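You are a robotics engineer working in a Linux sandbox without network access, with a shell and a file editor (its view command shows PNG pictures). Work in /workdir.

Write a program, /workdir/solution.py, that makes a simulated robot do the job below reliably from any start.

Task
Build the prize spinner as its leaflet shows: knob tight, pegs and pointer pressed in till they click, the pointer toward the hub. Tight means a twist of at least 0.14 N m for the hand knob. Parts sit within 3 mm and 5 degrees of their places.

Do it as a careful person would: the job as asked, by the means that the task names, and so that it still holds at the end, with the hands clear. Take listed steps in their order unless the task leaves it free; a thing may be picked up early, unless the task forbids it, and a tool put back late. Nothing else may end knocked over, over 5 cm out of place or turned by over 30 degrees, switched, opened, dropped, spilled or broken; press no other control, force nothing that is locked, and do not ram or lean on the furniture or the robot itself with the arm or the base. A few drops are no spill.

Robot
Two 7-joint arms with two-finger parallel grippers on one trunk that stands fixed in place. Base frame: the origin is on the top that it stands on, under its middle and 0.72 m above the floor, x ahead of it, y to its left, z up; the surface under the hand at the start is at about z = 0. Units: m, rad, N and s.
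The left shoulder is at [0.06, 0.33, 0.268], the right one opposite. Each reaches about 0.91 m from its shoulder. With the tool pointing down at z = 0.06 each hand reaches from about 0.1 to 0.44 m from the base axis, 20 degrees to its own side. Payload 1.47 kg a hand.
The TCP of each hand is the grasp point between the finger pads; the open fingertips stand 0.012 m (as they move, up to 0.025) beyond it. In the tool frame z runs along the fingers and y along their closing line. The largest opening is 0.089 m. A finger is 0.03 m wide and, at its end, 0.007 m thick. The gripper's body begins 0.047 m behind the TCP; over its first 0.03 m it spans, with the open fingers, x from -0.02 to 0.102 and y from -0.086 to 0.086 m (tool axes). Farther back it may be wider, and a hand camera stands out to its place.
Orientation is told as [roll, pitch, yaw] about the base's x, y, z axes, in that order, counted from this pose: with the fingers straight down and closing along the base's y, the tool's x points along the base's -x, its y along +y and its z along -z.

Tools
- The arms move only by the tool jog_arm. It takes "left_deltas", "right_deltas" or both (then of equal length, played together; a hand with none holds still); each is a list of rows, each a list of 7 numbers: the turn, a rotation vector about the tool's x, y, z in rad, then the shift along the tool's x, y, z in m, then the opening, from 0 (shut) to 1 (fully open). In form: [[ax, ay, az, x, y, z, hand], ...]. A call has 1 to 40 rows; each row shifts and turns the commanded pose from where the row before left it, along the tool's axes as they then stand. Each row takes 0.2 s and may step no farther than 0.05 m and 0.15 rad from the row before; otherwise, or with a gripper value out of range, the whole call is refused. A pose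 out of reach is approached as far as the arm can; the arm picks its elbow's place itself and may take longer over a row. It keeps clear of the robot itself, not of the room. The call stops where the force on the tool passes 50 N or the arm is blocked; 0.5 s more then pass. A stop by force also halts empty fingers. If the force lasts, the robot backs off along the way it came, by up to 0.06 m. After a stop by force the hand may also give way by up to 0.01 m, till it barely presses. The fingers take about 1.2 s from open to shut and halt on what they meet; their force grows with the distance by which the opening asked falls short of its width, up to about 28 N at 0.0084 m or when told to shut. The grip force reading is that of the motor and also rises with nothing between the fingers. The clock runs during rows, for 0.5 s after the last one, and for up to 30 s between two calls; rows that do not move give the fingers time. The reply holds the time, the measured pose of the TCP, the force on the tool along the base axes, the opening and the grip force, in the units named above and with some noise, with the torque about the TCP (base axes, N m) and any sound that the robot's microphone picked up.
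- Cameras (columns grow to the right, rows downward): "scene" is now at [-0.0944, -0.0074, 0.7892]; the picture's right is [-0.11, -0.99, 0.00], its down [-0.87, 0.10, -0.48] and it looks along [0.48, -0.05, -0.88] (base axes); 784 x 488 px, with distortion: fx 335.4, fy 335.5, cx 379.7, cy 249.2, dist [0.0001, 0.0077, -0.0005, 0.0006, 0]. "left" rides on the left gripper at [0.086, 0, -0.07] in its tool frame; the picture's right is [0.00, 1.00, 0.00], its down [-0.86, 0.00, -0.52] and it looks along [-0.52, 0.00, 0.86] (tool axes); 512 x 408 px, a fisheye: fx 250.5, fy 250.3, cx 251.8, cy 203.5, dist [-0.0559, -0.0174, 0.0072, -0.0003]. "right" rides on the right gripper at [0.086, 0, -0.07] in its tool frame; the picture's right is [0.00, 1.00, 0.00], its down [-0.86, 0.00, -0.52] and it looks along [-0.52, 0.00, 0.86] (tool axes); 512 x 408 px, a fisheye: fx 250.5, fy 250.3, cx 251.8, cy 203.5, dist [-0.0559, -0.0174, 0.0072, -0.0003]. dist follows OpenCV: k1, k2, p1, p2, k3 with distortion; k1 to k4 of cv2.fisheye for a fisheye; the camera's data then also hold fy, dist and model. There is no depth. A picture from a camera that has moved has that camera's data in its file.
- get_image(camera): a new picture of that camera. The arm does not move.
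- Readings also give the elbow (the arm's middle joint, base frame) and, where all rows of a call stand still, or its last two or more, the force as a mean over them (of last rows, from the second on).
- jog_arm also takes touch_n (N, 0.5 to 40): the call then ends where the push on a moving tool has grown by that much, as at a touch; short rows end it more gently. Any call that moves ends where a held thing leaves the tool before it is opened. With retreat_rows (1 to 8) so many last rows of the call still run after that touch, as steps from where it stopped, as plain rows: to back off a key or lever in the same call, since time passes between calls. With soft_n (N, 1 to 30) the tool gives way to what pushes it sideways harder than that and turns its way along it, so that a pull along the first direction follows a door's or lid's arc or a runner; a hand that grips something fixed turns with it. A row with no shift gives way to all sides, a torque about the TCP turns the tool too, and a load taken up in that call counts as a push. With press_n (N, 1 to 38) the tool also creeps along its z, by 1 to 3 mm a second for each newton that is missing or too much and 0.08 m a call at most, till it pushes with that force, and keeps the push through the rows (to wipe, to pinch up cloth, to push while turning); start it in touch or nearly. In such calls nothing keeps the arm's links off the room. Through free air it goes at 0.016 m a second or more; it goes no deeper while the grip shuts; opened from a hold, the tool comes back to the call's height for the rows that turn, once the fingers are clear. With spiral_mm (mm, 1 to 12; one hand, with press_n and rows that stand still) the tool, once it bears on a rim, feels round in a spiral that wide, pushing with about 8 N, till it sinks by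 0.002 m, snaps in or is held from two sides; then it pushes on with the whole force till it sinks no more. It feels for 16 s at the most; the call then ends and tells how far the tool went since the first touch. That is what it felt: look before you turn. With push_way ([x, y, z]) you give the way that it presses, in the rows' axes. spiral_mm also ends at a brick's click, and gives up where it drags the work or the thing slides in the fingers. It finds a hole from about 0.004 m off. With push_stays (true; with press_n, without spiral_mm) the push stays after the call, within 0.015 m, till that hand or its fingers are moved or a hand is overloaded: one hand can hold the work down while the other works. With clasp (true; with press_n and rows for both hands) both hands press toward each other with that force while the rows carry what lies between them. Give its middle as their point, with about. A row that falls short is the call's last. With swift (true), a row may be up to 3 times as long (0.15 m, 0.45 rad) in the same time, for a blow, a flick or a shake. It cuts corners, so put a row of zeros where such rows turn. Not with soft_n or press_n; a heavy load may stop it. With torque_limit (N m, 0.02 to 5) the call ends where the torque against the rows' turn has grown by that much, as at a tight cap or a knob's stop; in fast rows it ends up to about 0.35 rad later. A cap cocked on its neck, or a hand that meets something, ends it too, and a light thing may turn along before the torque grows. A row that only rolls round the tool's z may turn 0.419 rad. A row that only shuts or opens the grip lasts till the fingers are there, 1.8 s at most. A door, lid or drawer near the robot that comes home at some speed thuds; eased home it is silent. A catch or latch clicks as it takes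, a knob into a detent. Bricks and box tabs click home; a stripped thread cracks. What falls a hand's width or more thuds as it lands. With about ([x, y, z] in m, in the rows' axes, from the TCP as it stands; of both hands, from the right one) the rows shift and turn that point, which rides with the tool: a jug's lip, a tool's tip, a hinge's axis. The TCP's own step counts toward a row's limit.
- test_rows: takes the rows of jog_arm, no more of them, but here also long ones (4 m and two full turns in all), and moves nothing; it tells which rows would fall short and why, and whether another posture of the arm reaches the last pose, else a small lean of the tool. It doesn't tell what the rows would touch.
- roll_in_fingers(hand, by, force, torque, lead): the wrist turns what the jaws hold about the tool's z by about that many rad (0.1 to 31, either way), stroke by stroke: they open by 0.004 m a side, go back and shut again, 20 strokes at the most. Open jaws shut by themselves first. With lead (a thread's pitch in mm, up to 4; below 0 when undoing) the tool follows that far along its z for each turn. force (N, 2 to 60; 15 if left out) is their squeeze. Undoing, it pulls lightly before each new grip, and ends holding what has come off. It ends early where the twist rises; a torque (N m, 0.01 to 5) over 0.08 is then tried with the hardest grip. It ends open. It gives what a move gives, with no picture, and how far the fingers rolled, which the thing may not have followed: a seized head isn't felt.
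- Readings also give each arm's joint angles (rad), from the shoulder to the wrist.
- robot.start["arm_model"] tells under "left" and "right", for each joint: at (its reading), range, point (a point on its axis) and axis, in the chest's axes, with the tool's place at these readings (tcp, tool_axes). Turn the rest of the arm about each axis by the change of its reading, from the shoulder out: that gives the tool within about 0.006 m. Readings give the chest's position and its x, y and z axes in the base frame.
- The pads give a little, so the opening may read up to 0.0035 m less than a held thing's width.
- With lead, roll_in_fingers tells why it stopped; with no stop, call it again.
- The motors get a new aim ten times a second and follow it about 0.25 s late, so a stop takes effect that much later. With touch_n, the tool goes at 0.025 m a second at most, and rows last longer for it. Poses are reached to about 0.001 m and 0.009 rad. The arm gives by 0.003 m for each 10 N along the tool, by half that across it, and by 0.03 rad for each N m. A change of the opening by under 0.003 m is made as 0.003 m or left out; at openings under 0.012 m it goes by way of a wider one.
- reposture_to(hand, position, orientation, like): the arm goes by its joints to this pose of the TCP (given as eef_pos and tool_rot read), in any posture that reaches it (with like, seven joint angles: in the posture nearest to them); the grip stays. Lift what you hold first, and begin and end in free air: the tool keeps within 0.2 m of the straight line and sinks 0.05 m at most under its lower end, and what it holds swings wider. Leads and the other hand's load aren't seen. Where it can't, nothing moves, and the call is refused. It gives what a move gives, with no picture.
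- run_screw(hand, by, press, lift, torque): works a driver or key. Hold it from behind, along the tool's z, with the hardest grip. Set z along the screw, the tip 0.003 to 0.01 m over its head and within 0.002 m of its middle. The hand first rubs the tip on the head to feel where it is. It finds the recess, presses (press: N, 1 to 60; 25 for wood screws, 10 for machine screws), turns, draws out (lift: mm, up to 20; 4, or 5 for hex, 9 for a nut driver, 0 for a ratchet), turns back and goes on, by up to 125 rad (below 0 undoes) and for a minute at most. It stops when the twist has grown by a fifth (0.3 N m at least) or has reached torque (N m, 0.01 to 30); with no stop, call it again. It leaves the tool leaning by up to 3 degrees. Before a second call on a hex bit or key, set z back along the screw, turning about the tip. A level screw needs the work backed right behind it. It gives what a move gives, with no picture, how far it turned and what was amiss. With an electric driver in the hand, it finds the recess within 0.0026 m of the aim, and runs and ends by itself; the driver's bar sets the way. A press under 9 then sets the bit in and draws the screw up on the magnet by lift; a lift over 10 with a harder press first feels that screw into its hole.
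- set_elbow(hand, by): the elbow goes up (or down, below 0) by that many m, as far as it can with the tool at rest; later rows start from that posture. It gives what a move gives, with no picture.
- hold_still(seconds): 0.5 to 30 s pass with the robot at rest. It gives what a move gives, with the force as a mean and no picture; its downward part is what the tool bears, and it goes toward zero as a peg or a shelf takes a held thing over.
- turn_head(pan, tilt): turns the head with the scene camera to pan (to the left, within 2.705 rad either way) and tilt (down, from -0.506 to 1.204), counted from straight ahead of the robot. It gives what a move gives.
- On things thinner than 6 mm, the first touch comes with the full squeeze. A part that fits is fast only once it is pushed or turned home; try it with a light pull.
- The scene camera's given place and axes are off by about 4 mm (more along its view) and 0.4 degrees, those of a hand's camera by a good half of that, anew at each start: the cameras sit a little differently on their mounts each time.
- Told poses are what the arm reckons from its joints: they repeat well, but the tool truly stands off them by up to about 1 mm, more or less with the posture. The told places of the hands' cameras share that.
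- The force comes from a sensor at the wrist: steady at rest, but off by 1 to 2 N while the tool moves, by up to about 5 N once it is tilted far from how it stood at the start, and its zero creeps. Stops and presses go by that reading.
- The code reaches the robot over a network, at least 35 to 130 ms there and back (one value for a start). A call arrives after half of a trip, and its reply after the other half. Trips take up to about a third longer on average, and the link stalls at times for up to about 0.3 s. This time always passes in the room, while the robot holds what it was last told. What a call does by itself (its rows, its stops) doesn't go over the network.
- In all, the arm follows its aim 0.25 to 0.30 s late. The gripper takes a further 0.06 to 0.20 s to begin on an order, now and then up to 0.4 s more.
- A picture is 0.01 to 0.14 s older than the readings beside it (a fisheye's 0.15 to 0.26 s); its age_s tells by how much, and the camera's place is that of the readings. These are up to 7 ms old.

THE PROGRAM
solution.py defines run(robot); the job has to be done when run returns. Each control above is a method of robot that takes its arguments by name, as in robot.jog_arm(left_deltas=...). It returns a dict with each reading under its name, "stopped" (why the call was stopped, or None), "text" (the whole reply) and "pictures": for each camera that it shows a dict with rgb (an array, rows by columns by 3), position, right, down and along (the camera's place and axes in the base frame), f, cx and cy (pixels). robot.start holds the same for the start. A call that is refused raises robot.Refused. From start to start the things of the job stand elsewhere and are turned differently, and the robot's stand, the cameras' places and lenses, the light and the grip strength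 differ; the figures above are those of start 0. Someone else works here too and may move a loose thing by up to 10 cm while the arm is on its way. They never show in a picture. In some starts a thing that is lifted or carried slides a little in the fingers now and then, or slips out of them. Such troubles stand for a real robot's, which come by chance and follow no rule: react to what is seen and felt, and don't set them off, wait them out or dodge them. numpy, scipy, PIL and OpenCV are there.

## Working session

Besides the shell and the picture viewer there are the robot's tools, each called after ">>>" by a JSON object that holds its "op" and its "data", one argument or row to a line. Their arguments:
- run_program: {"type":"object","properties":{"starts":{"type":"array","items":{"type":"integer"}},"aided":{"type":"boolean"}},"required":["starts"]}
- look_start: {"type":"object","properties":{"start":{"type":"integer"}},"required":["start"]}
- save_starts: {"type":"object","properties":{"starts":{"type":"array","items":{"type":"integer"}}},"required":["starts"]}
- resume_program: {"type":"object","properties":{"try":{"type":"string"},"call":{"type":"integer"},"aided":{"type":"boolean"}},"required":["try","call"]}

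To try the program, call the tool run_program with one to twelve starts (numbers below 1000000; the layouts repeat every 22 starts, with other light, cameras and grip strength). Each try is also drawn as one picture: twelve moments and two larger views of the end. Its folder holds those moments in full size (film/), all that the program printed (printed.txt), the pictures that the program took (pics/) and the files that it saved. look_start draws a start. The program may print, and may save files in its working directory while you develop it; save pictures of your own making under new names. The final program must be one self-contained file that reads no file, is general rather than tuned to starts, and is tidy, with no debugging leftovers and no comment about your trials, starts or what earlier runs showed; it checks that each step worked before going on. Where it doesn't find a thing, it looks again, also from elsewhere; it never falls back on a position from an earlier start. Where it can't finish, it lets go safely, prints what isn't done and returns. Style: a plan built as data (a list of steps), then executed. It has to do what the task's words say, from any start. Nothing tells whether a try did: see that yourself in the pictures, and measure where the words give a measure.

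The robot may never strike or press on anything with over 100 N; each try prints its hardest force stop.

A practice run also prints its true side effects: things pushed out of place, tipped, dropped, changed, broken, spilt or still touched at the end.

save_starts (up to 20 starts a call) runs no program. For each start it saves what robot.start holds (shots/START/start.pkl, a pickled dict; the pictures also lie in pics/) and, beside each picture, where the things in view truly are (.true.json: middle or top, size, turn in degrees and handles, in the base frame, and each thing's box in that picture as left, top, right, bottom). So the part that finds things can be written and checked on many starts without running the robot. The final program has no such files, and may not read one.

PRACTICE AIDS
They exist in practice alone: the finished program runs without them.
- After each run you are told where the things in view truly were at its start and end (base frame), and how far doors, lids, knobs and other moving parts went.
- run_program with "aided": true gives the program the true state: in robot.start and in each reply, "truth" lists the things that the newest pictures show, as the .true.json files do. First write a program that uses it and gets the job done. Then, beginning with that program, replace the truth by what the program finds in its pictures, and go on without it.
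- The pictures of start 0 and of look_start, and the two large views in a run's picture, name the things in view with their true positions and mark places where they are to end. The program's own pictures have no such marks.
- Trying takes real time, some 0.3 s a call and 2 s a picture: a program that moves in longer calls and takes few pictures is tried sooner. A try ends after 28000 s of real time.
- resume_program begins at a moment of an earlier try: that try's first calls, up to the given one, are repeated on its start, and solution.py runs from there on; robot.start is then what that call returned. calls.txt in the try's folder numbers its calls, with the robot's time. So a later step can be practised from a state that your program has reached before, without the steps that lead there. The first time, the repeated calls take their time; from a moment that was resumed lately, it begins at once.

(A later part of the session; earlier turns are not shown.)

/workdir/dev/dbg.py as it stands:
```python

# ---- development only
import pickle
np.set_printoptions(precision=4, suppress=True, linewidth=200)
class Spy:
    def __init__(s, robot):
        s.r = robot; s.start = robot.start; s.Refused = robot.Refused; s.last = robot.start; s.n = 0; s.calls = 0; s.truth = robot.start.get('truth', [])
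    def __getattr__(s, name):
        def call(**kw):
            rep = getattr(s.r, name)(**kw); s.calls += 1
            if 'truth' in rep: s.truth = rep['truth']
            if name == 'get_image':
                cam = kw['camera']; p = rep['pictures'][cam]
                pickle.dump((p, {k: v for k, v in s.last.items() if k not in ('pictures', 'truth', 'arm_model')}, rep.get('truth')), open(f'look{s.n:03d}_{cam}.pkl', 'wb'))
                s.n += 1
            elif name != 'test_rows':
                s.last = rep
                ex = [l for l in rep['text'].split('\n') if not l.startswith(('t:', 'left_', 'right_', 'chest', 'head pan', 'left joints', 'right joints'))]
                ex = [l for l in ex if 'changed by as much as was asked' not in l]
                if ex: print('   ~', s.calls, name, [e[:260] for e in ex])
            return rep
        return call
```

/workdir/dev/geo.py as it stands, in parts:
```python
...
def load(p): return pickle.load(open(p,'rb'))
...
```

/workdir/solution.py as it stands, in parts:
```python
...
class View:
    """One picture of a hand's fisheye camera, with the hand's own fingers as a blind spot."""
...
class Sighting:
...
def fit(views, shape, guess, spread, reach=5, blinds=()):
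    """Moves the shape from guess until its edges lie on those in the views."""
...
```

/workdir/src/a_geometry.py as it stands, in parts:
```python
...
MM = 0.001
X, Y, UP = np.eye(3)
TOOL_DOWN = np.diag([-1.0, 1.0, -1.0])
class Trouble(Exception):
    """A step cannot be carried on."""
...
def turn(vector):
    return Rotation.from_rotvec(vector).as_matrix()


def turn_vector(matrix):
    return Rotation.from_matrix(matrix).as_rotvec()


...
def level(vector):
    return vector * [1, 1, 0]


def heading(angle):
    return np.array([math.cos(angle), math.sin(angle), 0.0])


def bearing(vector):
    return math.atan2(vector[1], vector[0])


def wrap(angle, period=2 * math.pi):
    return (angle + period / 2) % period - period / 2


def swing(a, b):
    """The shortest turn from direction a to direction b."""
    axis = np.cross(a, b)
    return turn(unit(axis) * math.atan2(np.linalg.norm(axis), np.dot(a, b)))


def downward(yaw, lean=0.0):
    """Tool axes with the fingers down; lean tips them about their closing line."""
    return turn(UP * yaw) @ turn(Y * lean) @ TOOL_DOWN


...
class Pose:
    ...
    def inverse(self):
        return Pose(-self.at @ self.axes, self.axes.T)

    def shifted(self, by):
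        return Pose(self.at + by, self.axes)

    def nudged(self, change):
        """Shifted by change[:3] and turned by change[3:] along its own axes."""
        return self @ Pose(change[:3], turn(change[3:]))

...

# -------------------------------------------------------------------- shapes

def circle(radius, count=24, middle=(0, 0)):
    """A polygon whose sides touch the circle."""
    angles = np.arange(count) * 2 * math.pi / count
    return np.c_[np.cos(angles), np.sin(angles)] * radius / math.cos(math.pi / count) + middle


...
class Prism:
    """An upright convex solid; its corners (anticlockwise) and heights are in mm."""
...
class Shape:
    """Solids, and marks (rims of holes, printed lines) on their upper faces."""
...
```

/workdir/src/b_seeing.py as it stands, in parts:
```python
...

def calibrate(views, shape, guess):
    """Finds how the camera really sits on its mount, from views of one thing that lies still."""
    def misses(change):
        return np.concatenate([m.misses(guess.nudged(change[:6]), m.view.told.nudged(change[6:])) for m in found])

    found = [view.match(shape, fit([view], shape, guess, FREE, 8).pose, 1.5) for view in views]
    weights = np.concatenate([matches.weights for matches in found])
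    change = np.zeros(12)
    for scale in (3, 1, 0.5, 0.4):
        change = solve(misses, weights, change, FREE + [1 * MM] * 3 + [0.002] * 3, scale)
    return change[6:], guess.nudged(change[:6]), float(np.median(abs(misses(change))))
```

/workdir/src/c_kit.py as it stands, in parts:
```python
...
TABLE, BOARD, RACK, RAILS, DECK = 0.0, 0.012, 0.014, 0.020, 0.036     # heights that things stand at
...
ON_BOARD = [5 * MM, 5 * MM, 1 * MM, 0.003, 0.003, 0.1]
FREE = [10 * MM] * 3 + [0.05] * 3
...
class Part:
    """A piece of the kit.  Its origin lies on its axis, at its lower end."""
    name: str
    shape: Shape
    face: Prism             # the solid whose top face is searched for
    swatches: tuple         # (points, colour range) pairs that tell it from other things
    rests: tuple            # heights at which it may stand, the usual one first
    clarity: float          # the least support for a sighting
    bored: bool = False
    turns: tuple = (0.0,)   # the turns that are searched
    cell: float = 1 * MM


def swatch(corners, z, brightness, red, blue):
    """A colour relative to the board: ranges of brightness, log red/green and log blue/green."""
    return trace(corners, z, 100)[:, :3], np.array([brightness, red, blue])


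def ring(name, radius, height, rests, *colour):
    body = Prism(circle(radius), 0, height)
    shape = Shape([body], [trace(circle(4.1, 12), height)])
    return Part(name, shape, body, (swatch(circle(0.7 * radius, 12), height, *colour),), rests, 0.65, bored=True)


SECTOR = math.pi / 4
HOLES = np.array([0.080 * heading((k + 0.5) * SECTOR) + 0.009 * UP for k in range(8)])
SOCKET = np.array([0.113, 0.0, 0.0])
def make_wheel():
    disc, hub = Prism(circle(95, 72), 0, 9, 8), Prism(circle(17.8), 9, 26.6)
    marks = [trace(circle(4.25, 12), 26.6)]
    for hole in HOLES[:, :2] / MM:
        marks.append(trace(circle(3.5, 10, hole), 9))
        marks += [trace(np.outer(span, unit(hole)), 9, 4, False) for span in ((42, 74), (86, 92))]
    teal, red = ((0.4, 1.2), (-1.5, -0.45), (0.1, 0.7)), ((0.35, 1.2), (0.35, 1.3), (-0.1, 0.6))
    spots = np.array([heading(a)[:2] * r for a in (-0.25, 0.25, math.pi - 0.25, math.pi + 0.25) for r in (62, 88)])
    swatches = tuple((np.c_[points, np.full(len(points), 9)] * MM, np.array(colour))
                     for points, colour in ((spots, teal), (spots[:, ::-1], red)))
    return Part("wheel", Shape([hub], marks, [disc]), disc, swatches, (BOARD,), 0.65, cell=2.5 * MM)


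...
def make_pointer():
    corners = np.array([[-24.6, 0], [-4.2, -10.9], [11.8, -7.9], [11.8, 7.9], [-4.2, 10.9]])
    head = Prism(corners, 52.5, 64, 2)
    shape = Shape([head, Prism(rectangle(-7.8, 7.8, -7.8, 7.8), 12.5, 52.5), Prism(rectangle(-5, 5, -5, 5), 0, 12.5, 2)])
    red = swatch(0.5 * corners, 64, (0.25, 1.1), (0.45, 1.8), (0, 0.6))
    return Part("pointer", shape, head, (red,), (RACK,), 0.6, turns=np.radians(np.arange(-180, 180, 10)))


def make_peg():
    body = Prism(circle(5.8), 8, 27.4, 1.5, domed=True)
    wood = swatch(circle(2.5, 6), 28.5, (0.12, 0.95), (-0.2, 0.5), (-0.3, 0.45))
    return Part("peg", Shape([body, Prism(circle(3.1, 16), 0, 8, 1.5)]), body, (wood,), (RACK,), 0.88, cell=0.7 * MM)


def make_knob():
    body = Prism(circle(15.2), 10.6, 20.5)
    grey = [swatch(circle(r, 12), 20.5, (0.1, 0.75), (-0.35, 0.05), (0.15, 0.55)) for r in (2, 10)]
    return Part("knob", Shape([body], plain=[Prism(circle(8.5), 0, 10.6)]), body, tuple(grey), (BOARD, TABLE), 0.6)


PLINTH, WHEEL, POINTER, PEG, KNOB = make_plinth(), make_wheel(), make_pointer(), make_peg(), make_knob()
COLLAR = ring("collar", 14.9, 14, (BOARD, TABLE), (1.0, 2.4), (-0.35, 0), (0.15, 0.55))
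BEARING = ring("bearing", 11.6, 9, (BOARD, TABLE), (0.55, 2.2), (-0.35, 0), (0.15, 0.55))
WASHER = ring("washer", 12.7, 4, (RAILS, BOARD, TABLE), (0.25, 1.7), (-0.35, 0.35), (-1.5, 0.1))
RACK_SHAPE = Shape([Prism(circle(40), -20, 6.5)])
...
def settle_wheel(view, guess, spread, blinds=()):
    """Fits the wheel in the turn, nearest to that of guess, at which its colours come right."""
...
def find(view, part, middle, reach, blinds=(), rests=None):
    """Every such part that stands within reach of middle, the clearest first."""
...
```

```bash
cd /workdir; python3 - <<'EOF'
p='/workdir/src/c_kit.py'; s=open(p).read()
s=s.replace('''    clarity: float          # the least support for a sighting
''','''    clarity: float          # the least support for a sighting
    width: float = 0.0      # between the pads
    grip_height: float = 0.0    # of the fingertips over its lower end
''')
s=s.replace('''    cell: float = 1 * MM

''','''    cell: float = 1 * MM        # the step of the search

    @property
    def height(self):
        return max(solid.top[0, 2] for solid in self.shape.solids)

    @property
    def round(self):
        return len(self.turns) == 1 and self.cell <= MM

''')
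s=s.replace('def ring(name, radius, height, rests, *colour):','def ring(name, radius, height, grip_height, rests, *colour):')
s=s.replace('''    return Part(name, shape, body, (swatch(circle(0.7 * radius, 12), height, *colour),), rests, 0.65, bored=True)''','''    face = swatch(circle(0.7 * radius, 12), height, *colour)
    return Part(name, shape, body, (face,), rests, 0.65, 2 * radius * MM, grip_height * MM, bored=True)''')
s=s.replace('(BOARD,), 0.65, cell=2.5','(BOARD,), 0.65, 0.035, 0.012, cell=2.5')
s=s.replace('(RACK,), 0.6, turns=','(RACK,), 0.6, 0.022, 0.0465, turns=')
s=s.replace('(RACK,), 0.88, cell=0.7','(RACK,), 0.88, 0.0116, 0.013, cell=0.7')
s=s.replace('(BOARD, TABLE), 0.6)','(BOARD, TABLE), 0.6, 0.031, 0.009)')
s=s.replace('14.9, 14, (','14.9, 14, 5, (').replace('11.6, 9, (','11.6, 9, 2, (').replace('12.7, 4, (','12.7, 4, 0, (')
open(p,'w').write(s)
EOF
cat > src/d_hands.py <<'EOF'


# --------------------------------------------------------------------- hands

FULL_WIDTH = 0.0888
FINGERTIP = 0.0247      # how far the fingertips stand beyond the TCP
CLEAR_HEIGHT = 0.135    # all that stands on the board is lower than this
SIDEWAYS_GIVE = 0.3     # a loaded arm yields outward by this share of what it yields upward


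@dataclass
class Load:
    part: Part
    hold: Pose          # the part in the tool's axes
    taken_at: Pose      # the tool where it took the part


class Hand:
    """One arm.  It keeps track of the pose that was commanded, as rows build on that."""

    def __init__(self, robot, side):
        self.robot, self.side = robot, side
        self.sign = 1 if side == "left" else -1
        self.shoulder = np.array([0.06, 0.33 * self.sign, 0.268])
        self.mount = np.zeros(6)
        self.load = None
        self.read(robot.start)
        self.opening = self.width
        self.aim = self.tool

    def read(self, reply):
        side = self.side
        rotation = Rotation.from_euler("xyz", reply[side + "_tool_rot"]).as_matrix()
        self.tool = Pose(np.array(reply[side + "_eef_pos"]), rotation @ TOOL_DOWN)
        self.force = np.array(reply[side + "_ft_force"])
        self.torque = np.array(reply[side + "_wrist_torque"])
        self.width = reply[side + "_width"]
        self.joints = reply[side + "_joint angles"]
        self.stopped = reply["stopped"]

    @property
    def carried(self):
        """Where the held part is."""
        return self.tool @ self.load.hold

    def outward(self, point):
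        return bearing(point - self.shoulder)

    def twist(self, pose, near=math.pi):
        """How far the wrist is wound at this pose; it reaches from about 0.3 to 5.9."""
        return near + wrap(tool_yaw(pose) - self.outward(pose.at) - near)

    def path(self, goal, step):
        """Poses on a straight line to goal, turning the way that the wrist can go."""
        start = self.aim
        twist_from = self.twist(start, math.pi + self.sign * self.joints[6])
        small = np.linalg.norm(turn_vector(start.axes.T @ goal.axes)) < 0.2
        twist_to = self.twist(goal, twist_from if small else math.pi)
        lean_from, lean_to = (turn_vector(swing(-UP, pose.axes[:, 2])) for pose in (start, goal))
        count = max(1, math.ceil(np.linalg.norm(goal.at - start.at) / step))
        while True:
            poses = []
            for share in np.linspace(0, 1, count + 1):
                at = start.at + share * (goal.at - start.at)
                yaw = self.outward(at) + twist_from + share * (twist_to - twist_from)
                poses.append(Pose(at, turn(lean_from + share * (lean_to - lean_from)) @ downward(yaw)))
            if all(np.linalg.norm(turn_vector(a.axes.T @ b.axes)) < 0.145 for a, b in zip(poses, poses[1:])):
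                return poses[1:]
            count += 1

    def jog(self, poses, **options):
        """Runs through the poses, one a row."""
        rows, before = [], self.aim
        for pose in poses:
            step = before.inverse() @ pose
            rows.append([*map(float, np.r_[turn_vector(step.axes), step.at]), min(1.0, self.opening / FULL_WIDTH)])
            before = pose
        for first in range(0, len(rows), 40):
            self.read(self.robot.jog_arm(**{self.side + "_deltas": rows[first:first + 40]}, **options))
            if self.stopped:
                break
        self.aim = self.tool if self.stopped or "press_n" in options else poses[-1]
        if self.load and self.opening == 0 and self.width < self.load.part.width / 2:
            part, self.load = self.load.part, None
            raise Trouble(f"the {part.name} slipped out of the fingers")

    def move(self, goal, step=0.04):
        """Goes to goal through free air and makes sure that it got there."""
        for _ in range(3):
            self.jog(self.path(goal, step))
            if self.stopped:
                raise Trouble(f"the {self.side} arm was stopped: {self.stopped}")
            error = self.tool.at - goal.at
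            error_turn = turn_vector(self.tool.axes @ goal.axes.T)
            if np.linalg.norm(error) < 1.8 * MM and np.linalg.norm(error_turn) < 0.015:
                self.aim = Pose(goal.at + 0.25 * error, turn(0.25 * error_turn) @ goal.axes)
                return
            print("   resync", self.side, error / MM, error_turn)  #dbg
            self.aim = self.tool
        raise Trouble(f"the {self.side} hand cannot reach {np.round(goal.at, 3)}")

    def feel_to(self, goal, newtons):
        """Goes slowly toward goal; tells whether it got there without meeting that force."""
        self.jog(self.path(goal, 0.004), touch_n=newtons)
        return not self.stopped

    def rise(self):
        """Goes straight up until the fingers and their load clear everything."""
        lowest = min(self.aim.at[2] - FINGERTIP, self.carried.at[2] if self.load else math.inf)
        if lowest < CLEAR_HEIGHT - 0.005:
            self.move(self.aim.shifted(UP * (CLEAR_HEIGHT - lowest)), 0.025)

    def travel(self, goal, opening=None):
        """Goes up, across and down to goal."""
        turning = np.linalg.norm(turn_vector(self.aim.axes.T @ goal.axes)) > 0.3
        if turning or np.linalg.norm(level(goal.at - self.aim.at)) > 0.012:
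            self.rise()
            self.opening = self.opening if opening is None else opening
            hang = max(FINGERTIP, self.tool.at[2] - self.carried.at[2] if self.load else 0)
            if goal.at[2] < CLEAR_HEIGHT + hang - 0.005:
                self.move(Pose(level(goal.at) + UP * (CLEAR_HEIGHT + hang), goal.axes))
        self.opening = self.opening if opening is None else opening
        self.move(goal, 0.03)

    def settle(self, goal, tolerance):
        """Brings the held part's origin to goal more finely than the joints' steps do at one go."""
        self.move(Pose(goal.at, goal.axes) @ self.load.hold.inverse(), 0.01)
        for attempt in range(12):
            error = self.carried.at - goal.at
            print("     settle", error / MM)  #dbg
            if np.linalg.norm(level(error)) < tolerance * (1 + attempt / 12) and abs(error[2]) < 0.6 * MM:
                break
            self.jog([self.aim.shifted(-0.6 * error)])

    def push(self, anchor, line, step):
        """Presses down step by step, keeping the tool's point anchor on the plumb line through line.

        Yields that point's height and the force that the hand has taken up.
        """
        idle, stiff = self.force[2], 0.0
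        while True:
            before = self.tool.place(anchor)
            give = SIDEWAYS_GIVE * stiff * step * heading(self.outward(line))
            self.jog([self.aim.shifted(0.6 * level(line - before) - give - UP * step)])
            if self.stopped:
                raise Trouble(f"the {self.side} arm was stopped: {self.stopped}")
            height = self.tool.place(anchor)[2]
            force = self.force[2] - idle
            stiff = np.clip(1 - (before[2] - height) / step, 0, 1) * (force > 1.5)
            print("     push z %.2f F %.1f side %s f %s" % (height / MM, force, np.round((self.tool.place(anchor) - line)[:2] / MM, 2), self.force[:2]))  #dbg
            yield height, force

    def ease(self, up=0.0):
        """Takes the load off the arm by asking for the pose that it has."""
        self.jog([self.tool.shifted(UP * up)])

    def grip(self, opening):
        self.opening = opening
        self.jog([self.aim])

    def release(self, margin=0.012):
        part, self.load = self.load.part, None
        self.grip(part.width + margin)

    def roll(self, **options):
        self.read(self.robot.roll_in_fingers(hand=self.side, **options))
        self.aim, self.opening = self.tool, self.width

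    def look(self):
        time.sleep(0.3)
        picture = self.robot.get_image(camera=self.side)["pictures"][self.side]
        return View(picture, self.tool, self.width, self.mount)
EOF
python3 - <<'EOF'
p='/workdir/src/a_geometry.py'; s=open(p).read()
s=s.replace('''

# -------------------------------------------------------------------- shapes''','''

def tool_yaw(tool):
    return Pose(tool.at, tool.axes @ TOOL_DOWN).yaw


# -------------------------------------------------------------------- shapes''')
s=s.replace('''    def nudged(self, change):''','''    def spun(self, angle):
        """Turned about the plumb line through its origin."""
        return Pose(self.at, turn(UP * angle) @ self.axes)

    def nudged(self, change):''')
open(p,'w').write(s)
EOF
cat > src/e_work.py <<'EOF'


# ------------------------------------------------------------------ the work

SEATS = {"collar": 0.0, "bearing": 0.014, "wheel": 0.023, "washer": 0.050, "knob": 0.055}    # over the deck
AXLE_SHOULDER, AXLE_TIP = 0.0548, 0.062
AXLE = Shape([Prism(circle(3.85, 16), 0, 54.8, 1.5)])
LEAN = 0.2              # lets a hand work close to its shoulder
STATION = -1.5 * SECTOR     # where on the wheel, seen from the axle, the pegs are pressed in
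ROCKING = 0.04          # the wheel tips by this angle under a peg that is pressed in
PEG_DEPTH, TENON_DEPTH = 0.008, 0.012


class Workshop:
    """What is known about the kit, and the skills that build it."""

    def __init__(self, robot):
        self.hands = {side: Hand(robot, side) for side in ("left", "right")}
        self.plinth = None
        self.wheel = None           # its pose, once it is on the axle
        self.stack = []             # the parts on the axle
        self.pegged = []            # the holes that hold a peg
        self.sighted = {}           # where loose parts were last seen
        self.height_error = 0.0     # by how much the wheel seems too high
        self.far_limit = 0.5        # the leaflets stand beyond this

    # ---- looking

    def seat(self, part):
        return self.plinth.shifted(UP * SEATS[part.name])

    def peg_seat(self, hole):
        return self.wheel @ Pose(HOLES[hole] - UP * PEG_DEPTH)

    def built(self):
        """The shapes and poses of what has been fitted so far."""
        return ([(part.shape, self.wheel if part is WHEEL else self.seat(part)) for part in self.stack]
                + [(PEG.shape, self.peg_seat(hole)) for hole in self.pegged])

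    def lookout(self, hand, target, twist, height=0.2, lean=None):
        """A pose from which the hand's camera looks down on target."""
        yaw = hand.outward(target) + twist
        at = level(target) + 0.03 * heading(yaw) + UP * height
        at[0] = np.clip(at[0], 0.27, self.far_limit - 0.1)
        cramped = np.linalg.norm(level(at - hand.shoulder)) < 0.24
        return Pose(at, downward(yaw, LEAN * cramped * math.cos(twist) if lean is None else lean))

    def search(self, hand, part, around):
        """Looks for a loose part, first near around and then from other places."""
        for dx, dy, twist in ((0, 0, 0.6), (0, 0.1, 0.6), (0, -0.1, 0.6), (-0.05, 0, 1.5), (0.08, 0, 1.5)):
            hand.travel(self.lookout(hand, around + [dx, dy, 0], twist), FULL_WIDTH)
            view = hand.look()
            found = find(view, part, view.camera.at, 0.22, self.built() if self.plinth else [])
            print("  search", part.name, [(np.round(s.pose.at / MM, 1), round(s.support, 2)) for s in found])  #dbg
            if found:
                self.sighted[part.name] = [sighting.pose for sighting in found]
                return
        raise Trouble(f"the {part.name} is nowhere to be seen")

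    def calibrate(self, hand, wheel):
        """Learns how the hand's camera sits, from four views of the wheel."""
        views = []
        for twist, lean in ((0.7, 0.3), (0.7, -0.2), (2.0, 0.0), (1.35, 0.0)):
            hand.travel(self.lookout(hand, wheel.at, twist, max(0.165, wheel.at[2] + 0.12), lean), FULL_WIDTH)
            views.append(hand.look())
        mount, wheel, miss = calibrate(views, WHEEL.shape, wheel)
        print("  calibrate", hand.side, mount[:3] / MM, np.degrees(mount[3:]), wheel.at / MM, np.degrees(wheel.tilt), miss)  #dbg
        if miss > 0.35 or np.linalg.norm(mount[:3]) > 0.01:
            raise Trouble("the views of the wheel do not agree")
        hand.mount = mount
        return wheel

    def follow(self, hand, view):
        """Updates where the spinner stands from a view; tells by how much it had moved."""
        before = self.plinth
        held = [(hand.load.part.shape, hand.carried)] if hand.load else []
        if self.wheel:
            blinds = held + [item for item in self.built() if item[0] is not WHEEL.shape]
            sighting = fit([view], WHEEL.shape, self.wheel, FREE, 8, blinds)
            if sighting.support < 0.6:
                sighting = settle_wheel(view, self.wheel, FREE, blinds)
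            if sighting.support < 0.6:
                sighting = next(iter(find(view, WHEEL, before.at, 0.13, held, [self.seat(WHEEL).at[2]])), None)
            if not sighting:
                raise Trouble("the wheel is not to be seen on the axle")
            self.wheel = sighting.pose
            self.plinth = Pose(level(self.wheel.at) + UP * DECK, before.axes)
        else:
            sighting = fit([view], PLINTH.shape, before, ON_BOARD, 5, held + self.built())
            if sighting.support < 0.55:
                sighting = next(iter(find(view, PLINTH, before.at, 0.13, held)), None)
            if not sighting:
                raise Trouble("the plinth is not to be seen")
            self.plinth = Pose(sighting.pose.at, turn(UP * sighting.pose.yaw))
            self.plinth = fit([view], AXLE, self.plinth, [0.5 * MM, 0.5 * MM, 0, 0, 0, 0], 2, held + self.built()).pose
        print("   follow", sighting.pose.at / MM, "yaw %.2f tilt %.2f sup %.2f" % (np.degrees(sighting.pose.yaw), np.degrees(sighting.pose.tilt), sighting.support), "axle", self.plinth.at / MM)  #dbg
        return np.linalg.norm(level(self.plinth.at - before.at))

    def check_hold(self, hand, view):
        """Updates how the held part sits in the fingers."""
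        part, before = hand.load.part, hand.carried
        spread = [2 * MM, 2 * MM, 0.1 * MM, 0.01, 0.01, 0 if part.round else 0.03]
        sighting = max((fit([view], part.shape, before, spread, reach) for reach in (3, 8)), key=lambda s: s.support)
        change = before.inverse() @ sighting.pose  #dbg
        print("   hold", part.name, change.at / MM, np.degrees(turn_vector(change.axes)), "sup %.2f" % sighting.support, sighting.count)  #dbg
        if sighting.support < 0.4:
            raise Trouble(f"the {part.name} does not sit right in the fingers")
        hand.load.hold = hand.tool.inverse() @ sighting.pose

    # ---- picking up and putting back

    def grasp_pose(self, hand, part, pose):
        outward = hand.outward(pose.at)
        yaw, lean = outward + 0.6, 0.0
        if part is POINTER:
            yaw = pose.yaw + math.pi
        elif part is WASHER and abs(pose.at[2] - RAILS) < 3 * MM:
            yaw = self.plinth.yaw + math.pi
        elif part is PEG or np.linalg.norm(level(pose.at - hand.shoulder)) < 0.23:
            lean = LEAN
        axes = downward(yaw, lean)
        height = max(part.grip_height, 1 * MM + 0.015 * math.sin(lean))
        return Pose(pose.at + UP * (height + 5 * MM) - axes[:, 2] * (FINGERTIP - 5 * MM), axes)

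    def pick(self, hand, part):
        around = np.array([0.32, 0.28 * hand.sign, 0.0])
        for _ in range(8):
            if not self.sighted.get(part.name):
                self.search(hand, part, around)
            pose = self.sighted[part.name].pop(0)
            over = UP * (part.height - part.grip_height + 0.02)
            hand.travel(self.grasp_pose(hand, part, pose).shifted(over), part.width + 0.026)
            found = find(hand.look(), part, pose.at, 0.025, self.built())
            print("  near", part.name, [(np.round(s.pose.at / MM, 1), round(s.support, 2)) for s in found])  #dbg
            if not found:
                around, self.sighted[part.name] = pose.at, []
                continue
            shift, pose = found[0].pose.at - pose.at, found[0].pose
            if part is WHEEL:
                pose = Pose(pose.at, turn(UP * pose.yaw))
            if np.linalg.norm(shift) > 6 * MM:
                self.sighted[part.name].insert(0, pose)
                continue
            grasp = self.grasp_pose(hand, part, pose)
            hand.move(grasp.shifted(over))
            if hand.feel_to(grasp, 6):
                hand.grip(0.0)
                print("  gripped", hand.width, (hand.tool.at - grasp.at) / MM)  #dbg
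                if -0.004 < hand.width - part.width < 0.0025:
                    hand.load = Load(part, hand.tool.inverse() @ pose.shifted(UP * self.height_error), hand.tool)
                    self.check_hold(hand, hand.look())
                    hand.rise()
                    return
            hand.grip(part.width + 0.026)
            hand.rise()
            around, self.sighted[part.name] = pose.at, []
        raise Trouble(f"the {part.name} could not be picked up")

    def put_back(self, hand):
        """Sets down what the hand holds where it was taken, and clears the hand away."""
        if hand.load:
            place = hand.load.taken_at
            hand.travel(place.shifted(UP * 0.025))
            hand.feel_to(place, 4)
            hand.release()
        hand.rise()

    def park(self, hand):
        hand.travel(self.lookout(hand, np.array([0.3, 0.28 * hand.sign, 0.0]), 0.7, 0.22))

    # ---- the steps

    def prepare_left(self, hand):
        self.search(hand, WHEEL, np.array([0.35, 0.25, 0.0]))
        self.sighted["wheel"] = [Pose(level(self.calibrate(hand, self.sighted["wheel"][0]).at) + UP * BOARD)]

    def find_plinth(self, hand):
        self.plinth = None
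        self.search(hand, PLINTH, np.array([0.31, -0.04, 0.0]))
        self.plinth = self.sighted["plinth"][0]

    def prepare_right(self, hand):
        self.park(self.hands["left"])
        self.wheel = self.calibrate(hand, self.wheel)
        self.height_error = self.wheel.at[2] - DECK - SEATS["wheel"]

    def over_axle(self, hand, height):
        """The held part's pose on the axle's line, at that height over the deck."""
        upright = Pose(level(self.plinth.at) + UP * (DECK + height))
        if hand.load.part is WHEEL:
            pose = upright.spun(self.plinth.yaw)
            if 0.6 < hand.twist(pose @ hand.load.hold.inverse()) < 3.5:
                return pose
        return upright.spun(hand.outward(upright.at) + 1.35 - tool_yaw(upright @ hand.load.hold.inverse()))

    def line_up(self, hand):
        """Brings the held part just over the axle's tip."""
        for _ in range(3):
            tool = self.over_axle(hand, AXLE_TIP + 0.015) @ hand.load.hold.inverse()
            if hand.load.part is WHEEL:
                hand.travel(tool.shifted(Y * 0.13 + UP * 0.04))
                view, known = hand.look(), self.plinth
                if self.follow(hand, view) < 2.5 * MM:
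                    self.plinth = known
                self.check_hold(hand, view)
                hand.travel(self.over_axle(hand, AXLE_TIP + 0.015) @ hand.load.hold.inverse())
                break
            hand.travel(tool)
            view = hand.look()
            self.check_hold(hand, view)
            if self.follow(hand, view) < 5 * MM:
                break
        hand.settle(self.over_axle(hand, AXLE_TIP + 0.002), 0.4 * MM)

    def thread(self, hand, part):
        """Slides a ring or the wheel down the axle."""
        if not hand.load:
            self.pick(hand, part)
        self.line_up(hand)
        seat = SEATS[part.name]
        hand.feel_to(hand.aim.shifted(UP * (DECK + seat + 1.5 * MM - hand.carried.at[2])), 9)
        print("  lowered to", hand.carried.at / MM, hand.force)  #dbg
        if hand.carried.at[2] > DECK + max(AXLE_SHOULDER - 3 * MM, seat + 2.5 * MM):
            hand.ease(4 * MM)
            raise Trouble(f"the {part.name} did not slide onto the axle")
        pose = hand.carried
        hand.ease()
        hand.release()
        hand.rise()
        if part is WHEEL:
            self.wheel = self.seat(WHEEL).spun(pose.yaw - self.plinth.yaw)
        self.stack.append(part)
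        self.check_seated(hand, part)

    def check_seated(self, hand, part):
        view = hand.look()
        self.follow(hand, view)
        if part is WHEEL:
            sighting = Sighting(self.wheel, 1.0, 0)
        else:
            blinds = [(PLINTH.shape, self.plinth)]
            sighting = fit([view], part.shape, self.seat(part), [0.2 * MM, 0.2 * MM, 3 * MM, 0, 0, 0], 3, blinds)
        print("  seated", part.name, (sighting.pose.at - self.seat(part).at) / MM, sighting.support)  #dbg
        if sighting.support < 0.4 or abs(sighting.pose.at[2] - self.seat(part).at[2]) > 3 * MM:
            raise Trouble(f"the {part.name} is not seated")

    def screw_on(self, hand, part):
        """Starts the knob on the thread and turns it tight."""
        if not hand.load:
            self.pick(hand, part)
        self.line_up(hand)
        hand.feel_to(hand.aim.shifted(UP * -0.008), 2.5)
        print("  knob touch", hand.carried.at / MM, hand.force)  #dbg
        start = hand.aim
        hand.jog([start.spun(0.1 * n) for n in range(1, 16)][::-1][:0] + [start.spun(-0.1 * n) for n in range(1, 8)], press_n=4)
        print("  knob start", hand.carried.at / MM, hand.force, hand.torque)  #dbg
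        hold, hand.load = hand.load.hold, None
        for _ in range(8):
            hand.roll(by=25, force=15, torque=0.2, lead=1.0)
            print("  rolled", (hand.tool @ hold).at / MM, hand.stopped, hand.force)  #dbg
            if hand.stopped:
                break
        hand.grip(0.0)
        idle = hand.torque[2]
        for n in range(6):
            hand.jog([hand.aim.spun(-0.01)])
            print("  twist", hand.torque[2] - idle, np.degrees(tool_yaw(hand.tool)))  #dbg
            if hand.torque[2] - idle > 0.18:
                break
        hand.ease()
        hand.grip(part.width + 0.012)
        hand.rise()
        self.stack.append(part)
        self.check_seated(hand, part)

    def station_hole(self):
        """The empty hole that is nearest to the station."""
        def way(hole):
            return abs(wrap(bearing(self.peg_seat(hole).at - self.wheel.at) - self.plinth.yaw - STATION))
        return min(set(range(len(HOLES))) - set(self.pegged), key=way)

    def over_hole(self, hand, hole, height):
        """The held peg's pose over that hole, leaning as the wheel will, with the camera outside."""
        mouth = self.wheel.place(HOLES[hole])
        outward = bearing(mouth - self.wheel.at)
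        upright = Pose(mouth + UP * height)
        upright = upright.spun(outward + math.pi - tool_yaw(upright @ hand.load.hold.inverse()))
        return Pose(upright.at, turn(ROCKING * np.cross(UP, heading(outward))) @ upright.axes)

    def fit_peg(self, hand, part):
        """Presses a peg into the next hole and turns the wheel on by it."""
        if not hand.load:
            self.pick(hand, part)
        for _ in range(3):
            hole = self.station_hole()
            mouth = self.wheel.place(HOLES[hole])
            hand.travel(self.over_hole(hand, hole, 0.005) @ hand.load.hold.inverse())
            view = hand.look()
            self.check_hold(hand, view)
            self.follow(hand, view)
            if np.linalg.norm(self.wheel.place(HOLES[self.station_hole()]) - mouth) < 0.01:
                break
        mouth = self.wheel.place(HOLES[hole])
        print("  hole", hole, mouth / MM)  #dbg
        hand.settle(self.over_hole(hand, hole, 0.9 * MM), 0.2 * MM)
        hand.jog([hand.aim.shifted(UP * -0.003)])
        print("     plunged", (hand.carried.at - mouth) / MM, hand.force)  #dbg
        first = None
        for height, force in hand.push(hand.load.hold.at, mouth, 0.9 * MM):
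            if first is None and force > 2.2:
                first = height, force
            elif first and first is not True and force > 5:
                slope = (first[0] - height) / (force - first[1])
                print("   slope", slope / MM, "depth", (mouth[2] - height) / MM)  #dbg
                if slope < 0.17 * MM:
                    hand.look()  #dbg
                    hand.move(self.over_hole(hand, hole, 0.005) @ hand.load.hold.inverse())
                    raise Trouble("the peg missed its hole")
                first = True
                hand.look()  #dbg
            if force > 19 or height < mouth[2] - PEG_DEPTH - 4.2 * MM:
                break
        hand.ease(3 * MM)
        hand.release(0.005)
        view = hand.look()
        self.pegged.append(hole)
        self.follow(hand, view)
        seat = self.peg_seat(hole)
        sighting = fit([view], PEG.shape, seat, [0.1 * MM, 0.1 * MM, 2 * MM, 0.04, 0.04, 0], 5, [(WHEEL.shape, self.wheel.shifted(UP * -2 * MM))])
        change = seat.inverse() @ sighting.pose
        print("  peg seated", change.at / MM, np.degrees(turn_vector(change.axes)), sighting.support, sighting.count)  #dbg
        self.crank(hand, hole, wrap(self.plinth.yaw + STATION + SECTOR - bearing(seat.at - self.wheel.at)))

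    def crank(self, hand, hole, angle):
        """Turns the wheel by the peg that stands loosely between the fingers."""
        hand.grip(PEG.width + 1.5 * MM)
        axle = Pose(self.wheel.at)
        arm = axle.inverse() @ hand.aim
        count = max(1, math.ceil(abs(angle) / 0.08))
        shares = 0.5 - 0.5 * np.cos(np.linspace(0, math.pi, count + 1)[1:])
        hand.jog([axle.spun(angle * share) @ arm for share in shares])
        self.wheel = self.wheel.spun(angle)
        hand.grip(PEG.width + 0.014)
        hand.rise()

    def fit_pointer(self, hand, part):
        """Presses the pointer into its socket, its tip toward the hub."""
        if not hand.load:
            self.pick(hand, part)

        def over_socket(height):
            return self.plinth @ Pose(SOCKET + UP * height)

        hand.travel(over_socket(0.008) @ hand.load.hold.inverse())
        view = hand.look()
        self.check_hold(hand, view)
        self.follow(hand, view)
        blinds = self.built() + [(part.shape, hand.carried)]
        sighting = fit([view], PLINTH.shape, self.plinth, [0.5 * MM, 0.5 * MM, 0.5 * MM, 0, 0, 0.05], 8, blinds)
        print("  plinth", sighting.pose.at / MM, np.degrees(sighting.pose.yaw), sighting.support, sighting.count)  #dbg
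        self.plinth = sighting.pose
        sighting = fit([view], Shape([], [PLINTH.shape.marks]), self.plinth, [MM, MM, 0, 0, 0, 0], 3, blinds)
        print("  socket", sighting.pose.at / MM, sighting.support, sighting.count)  #dbg
        self.plinth = sighting.pose
        mouth = over_socket(0).at
        hand.settle(over_socket(0.9 * MM), 0.2 * MM)
        hand.jog([hand.aim.shifted(UP * -0.002)])
        for height, force in hand.push(hand.load.hold.at, mouth, 1.2 * MM):
            if force > 5 and height > mouth[2] - 1.2 * MM:
                hand.look()  #dbg
                hand.move(over_socket(0.008) @ hand.load.hold.inverse())
                raise Trouble("the pointer missed its socket")
            if force > 25 or height < mouth[2] - TENON_DEPTH - 1.5 * MM:
                break
        hand.ease()
        hand.release()
        hand.rise()
        hand.look()

    def clear_away(self, hand):
        self.park(hand)
EOF
cat > src/f_plan.py <<'EOF'


# ------------------------------------------------------------------ the plan

@dataclass
class Step:
    name: str
    side: str
    skill: object
    parts: tuple = ()
    attempts: int = 5


PLAN = [
    Step("set up the left camera", "left", Workshop.prepare_left),
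    Step("find the plinth", "left", Workshop.find_plinth),
    Step("put the collar on the axle", "left", Workshop.thread, (COLLAR,)),
    Step("put the bearing on the axle", "left", Workshop.thread, (BEARING,)),
    Step("put the wheel on the axle", "left", Workshop.thread, (WHEEL,)),
    Step("set up the right camera", "right", Workshop.prepare_right),
    Step("put the washer on the axle", "right", Workshop.thread, (WASHER,)),
    Step("screw the knob tight", "right", Workshop.screw_on, (KNOB,)),
    *[Step(f"press in peg {number}", "right", Workshop.fit_peg, (PEG,), 8) for number in range(1, 9)],
    Step("press in the pointer", "right", Workshop.fit_pointer, (POINTER,)),
    Step("clear the hands away", "right", Workshop.clear_away),
]


def carry_out(step, shop, robot):
    for _ in range(step.attempts):
        try:
            step.skill(shop, shop.hands[step.side], *step.parts)
            return True
        except (Trouble, robot.Refused) as trouble:
            print(f"{step.name}: {trouble}")
    return False


def run(robot):
    robot = Spy(robot)  #dbg
    shop = Workshop(robot)
    for number, step in enumerate(PLAN):
        print("== %s (call %d, look %d, t %.0f)" % (step.name, robot.calls, robot.n, robot.last["t"]))  #dbg
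        if not carry_out(step, shop, robot):
            shop.put_back(shop.hands[step.side])
            print("Not done: " + "; ".join(left.name for left in PLAN[number:]))
            return
    print("The spinner is built.")
EOF
cat > dev/build.sh <<'EOF'
cd /workdir
if [ "$1" = final ]; then cat src/[a-f]*.py | grep -v '#dbg$' > solution.py; else cat src/[a-f]*.py dev/dbg.py > solution.py; fi
python3 -c "import ast;ast.parse(open('solution.py').read())"; python3 -c "import solution"; wc -l solution.py
EOF
sh dev/build.sh; grep -n "knob\|press_n" runs/009_start0/solution.py | head -20
```

```text
1135 solution.py
137:    b.still(h,6,press_n=4)
138:    b.snap('left','k0'); b.truth('knob')
139:    b.last=robot.jog_arm(right_deltas=[[0,0,.3,0,0,0,0]]*5,press_n=4,torque_limit=.1); b.brief(h); print(b.last['right_joint angles'])
140:    b.snap('left','k1'); b.truth('knob')
143:        b.snap('left',f'k{2+i}'); b.truth('knob'); b.truth('plinth'); b.truth('painted')
```

```bash
cd /workdir; sed -i 's/\[start.spun(0.1 \* n) for n in range(1, 16)\]\[::-1\]\[:0\] + //' src/e_work.py; sh dev/build.sh
```

```text
1135 solution.py
```

>>> {"op": "run_program", "data": {
  "starts": [0]
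}}

```text
start 0: the program ran to its end; ended at 566 s after 425 calls; force stops 0; side effects: none; picture: runs/020_start0/film.png
truly, at the start (base frame, m): spinner plinth middle [0.304, -0.084, 0.055], turned -91.0 degrees; axle collar middle [0.233, 0.322, 0.019], turned -91.0 degrees; thrust bearing middle [0.232, 0.247, 0.017], turned -91.0 degrees; thick washer middle [0.366, -0.402, 0.022], turned -91.0 degrees; painted wheel middle [0.405, 0.268, 0.026], turned -91.0 degrees; wheel peg middle [0.222, -0.228, 0.029], turned -1.0 degrees; wheel peg middle [0.222, -0.286, 0.029], turned -1.0 degrees; wheel peg middle [0.221, -0.344, 0.029], turned -1.0 degrees; wheel peg middle [0.221, -0.402, 0.029], turned -1.0 degrees; wheel peg middle [0.282, -0.228, 0.029], turned -1.0 degrees; wheel peg middle [0.282, -0.286, 0.029], turned -1.0 degrees; wheel peg middle [0.281, -0.344, 0.029], turned -1.0 degrees; wheel peg middle [0.281, -0.402, 0.029], turned -1.0 degrees; hand knob middle [0.367, -0.324, 0.023], turned -1.0 degrees; wheel pointer middle [0.366, -0.244, 0.046], turned -91.0 degrees; spinner board middle [0.344, -0.034, 0.013], turned -91.0 degrees
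truly, at the end (base frame, m): spinner plinth middle [0.303, -0.083, 0.055], turned -91.0 degrees; thick washer middle [0.278, -0.082, 0.088], turned -89.0 degrees; painted wheel middle [0.278, -0.082, 0.072], turned -33.0 degrees; wheel peg middle [0.222, -0.228, 0.029], turned -1.0 degrees; wheel peg middle [0.222, -0.286, 0.029], turned -1.0 degrees; wheel peg middle [0.221, -0.344, 0.029], turned -1.0 degrees; wheel peg middle [0.221, -0.402, 0.029], turned -1.0 degrees; wheel peg middle [0.282, -0.228, 0.029], turned -1.0 degrees; wheel peg middle [0.282, -0.286, 0.029], turned 1.0 degrees; wheel peg middle [0.357, -0.097, 0.075], turned 136.0 degrees; wheel peg middle [0.281, -0.402, 0.029], turned -1.0 degrees; hand knob middle [0.278, -0.082, 0.102], turned 98.0 degrees; wheel pointer middle [0.366, -0.244, 0.046], turned -91.0 degrees; spinner board middle [0.344, -0.034, 0.013], turned -91.0 degrees; leaflet middle [0.626, -0.291, 0.133], turned -92.0 degrees; leaflet middle [0.632, 0.17, 0.133], turned -90.0 degrees
    ] sup 0.90 41
   follow [278.1007 -82.0164  60.5256] yaw 46.03 tilt 0.42 sup 0.90 axle [278.1007 -82.0164  36.    ]
  hole 5 [ 310.08   -155.4153   68.9477]
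     settle [ 0.3323 -0.0168 -0.0349]
     settle [ 0.0267  0.181  -0.1349]
     plunged [ 0.2606  0.5955 -2.0349] [0.8 0.2 1.1]
     push z 66.31 F 0.3 side [ 0.15 -0.27] f [0.1 1.1]
     push z 66.01 F 1.9 side [ 0.36 -0.3 ] f [0.2 0.3]
     push z 65.83 F 4.2 side [ 0.02 -0.44] f [ 0.8 -1.4]
     push z 65.62 F 4.1 side [-0.41 -0.27] f [ 0.9 -1.5]
     push z 65.43 F 6.6 side [-0.01 -0.11] f [ 0.8 -2.1]
   slope 0.16668828039312236 depth 3.522529429630661
press in peg 2: the peg missed its hole
   hold peg [ 0.175  -0.0066 -0.0102] [ 0.2322 -0.173   0.    ] sup 0.91 41
   follow [278.071  -82.1013  60.453 ] yaw 50.61 tilt 0.50 sup 1.00 axle [278.071  -82.1013  36.    ]
  hole 5 [ 315.8368 -152.6982   68.869 ]
     settle [ 0.3159 -0.1096 -0.433 ]
     settle [ 0.4485  0.3078 -0.2328]
     settle [ 0.3485  0.2078 -0.2328]
     settle [-0.6515  0.1078  0.7672]
     settle [-0.1515  0.5078 -0.0328]
     settle [-0.3515  0.2078  0.0672]
     settle [-0.2515 -0.8922 -0.0328]
     settle [-0.2515  0.1078  0.0672]
     plunged [-0.0515  0.3078 -2.3328] [ 0.4 -0.1  0.5]
     push z 65.94 F 0.9 side [1.05 0.41] f [-0.1  0.2]
     push z 66.14 F 2.1 side [-0.19 -0.26] f [0.3 0.7]
     push z 65.94 F 4.8 side [ 0.22 -0.04] f [ 0.3 -0.3]
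     push z 65.94 F 4.8 side [-0.25 -0.32] f [0.3 0.1]
     push z 65.74 F 6.9 side [0.21 0.01] f [ 0.6 -0.2]
   slope 0.09486135940045942 depth 3.1252741029616224
press in peg 2: the peg missed its hole
   hold peg [ 0.1747  0.4568 -0.0054] [ 0.5298 -0.1379  0.    ] sup 0.85 41
   follow [277.8127 -81.8327  60.4508] yaw 53.01 tilt 0.30 sup 1.00 axle [277.8127 -81.8327  36.    ]
  hole 5 [ 318.4642 -150.7862   69.0453]
     settle [-0.7702 -0.1232  0.0141]
     settle [ 0.1298 -0.0232  0.2141]
     plunged [ 0.6957  0.3157 -1.286 ] [0.3 0.  0.7]
     push z 66.26 F 0.3 side [-0.45 -0.05] f [0.5 0. ]
     push z 66.16 F 1.8 side [0.63 0.58] f [-0.3  1.4]
     push z 66.06 F 2.4 side [-0.4  -0.08] f [-0.1  1.1]
     push z 65.96 F 4.1 side [-0.2   0.02] f [-0.6  1.8]
     push z 65.76 F 6.3 side [0.16 0.25] f [-0.8  1.5]
   slope 0.07693383759448222 depth 3.2860874763678964
press in peg 2: the peg missed its hole
Not done: press in peg 2; press in peg 3; press in peg 4; press in peg 5; press in peg 6; press in peg 7; press in peg 8; press in the pointer; clear the hands away
```

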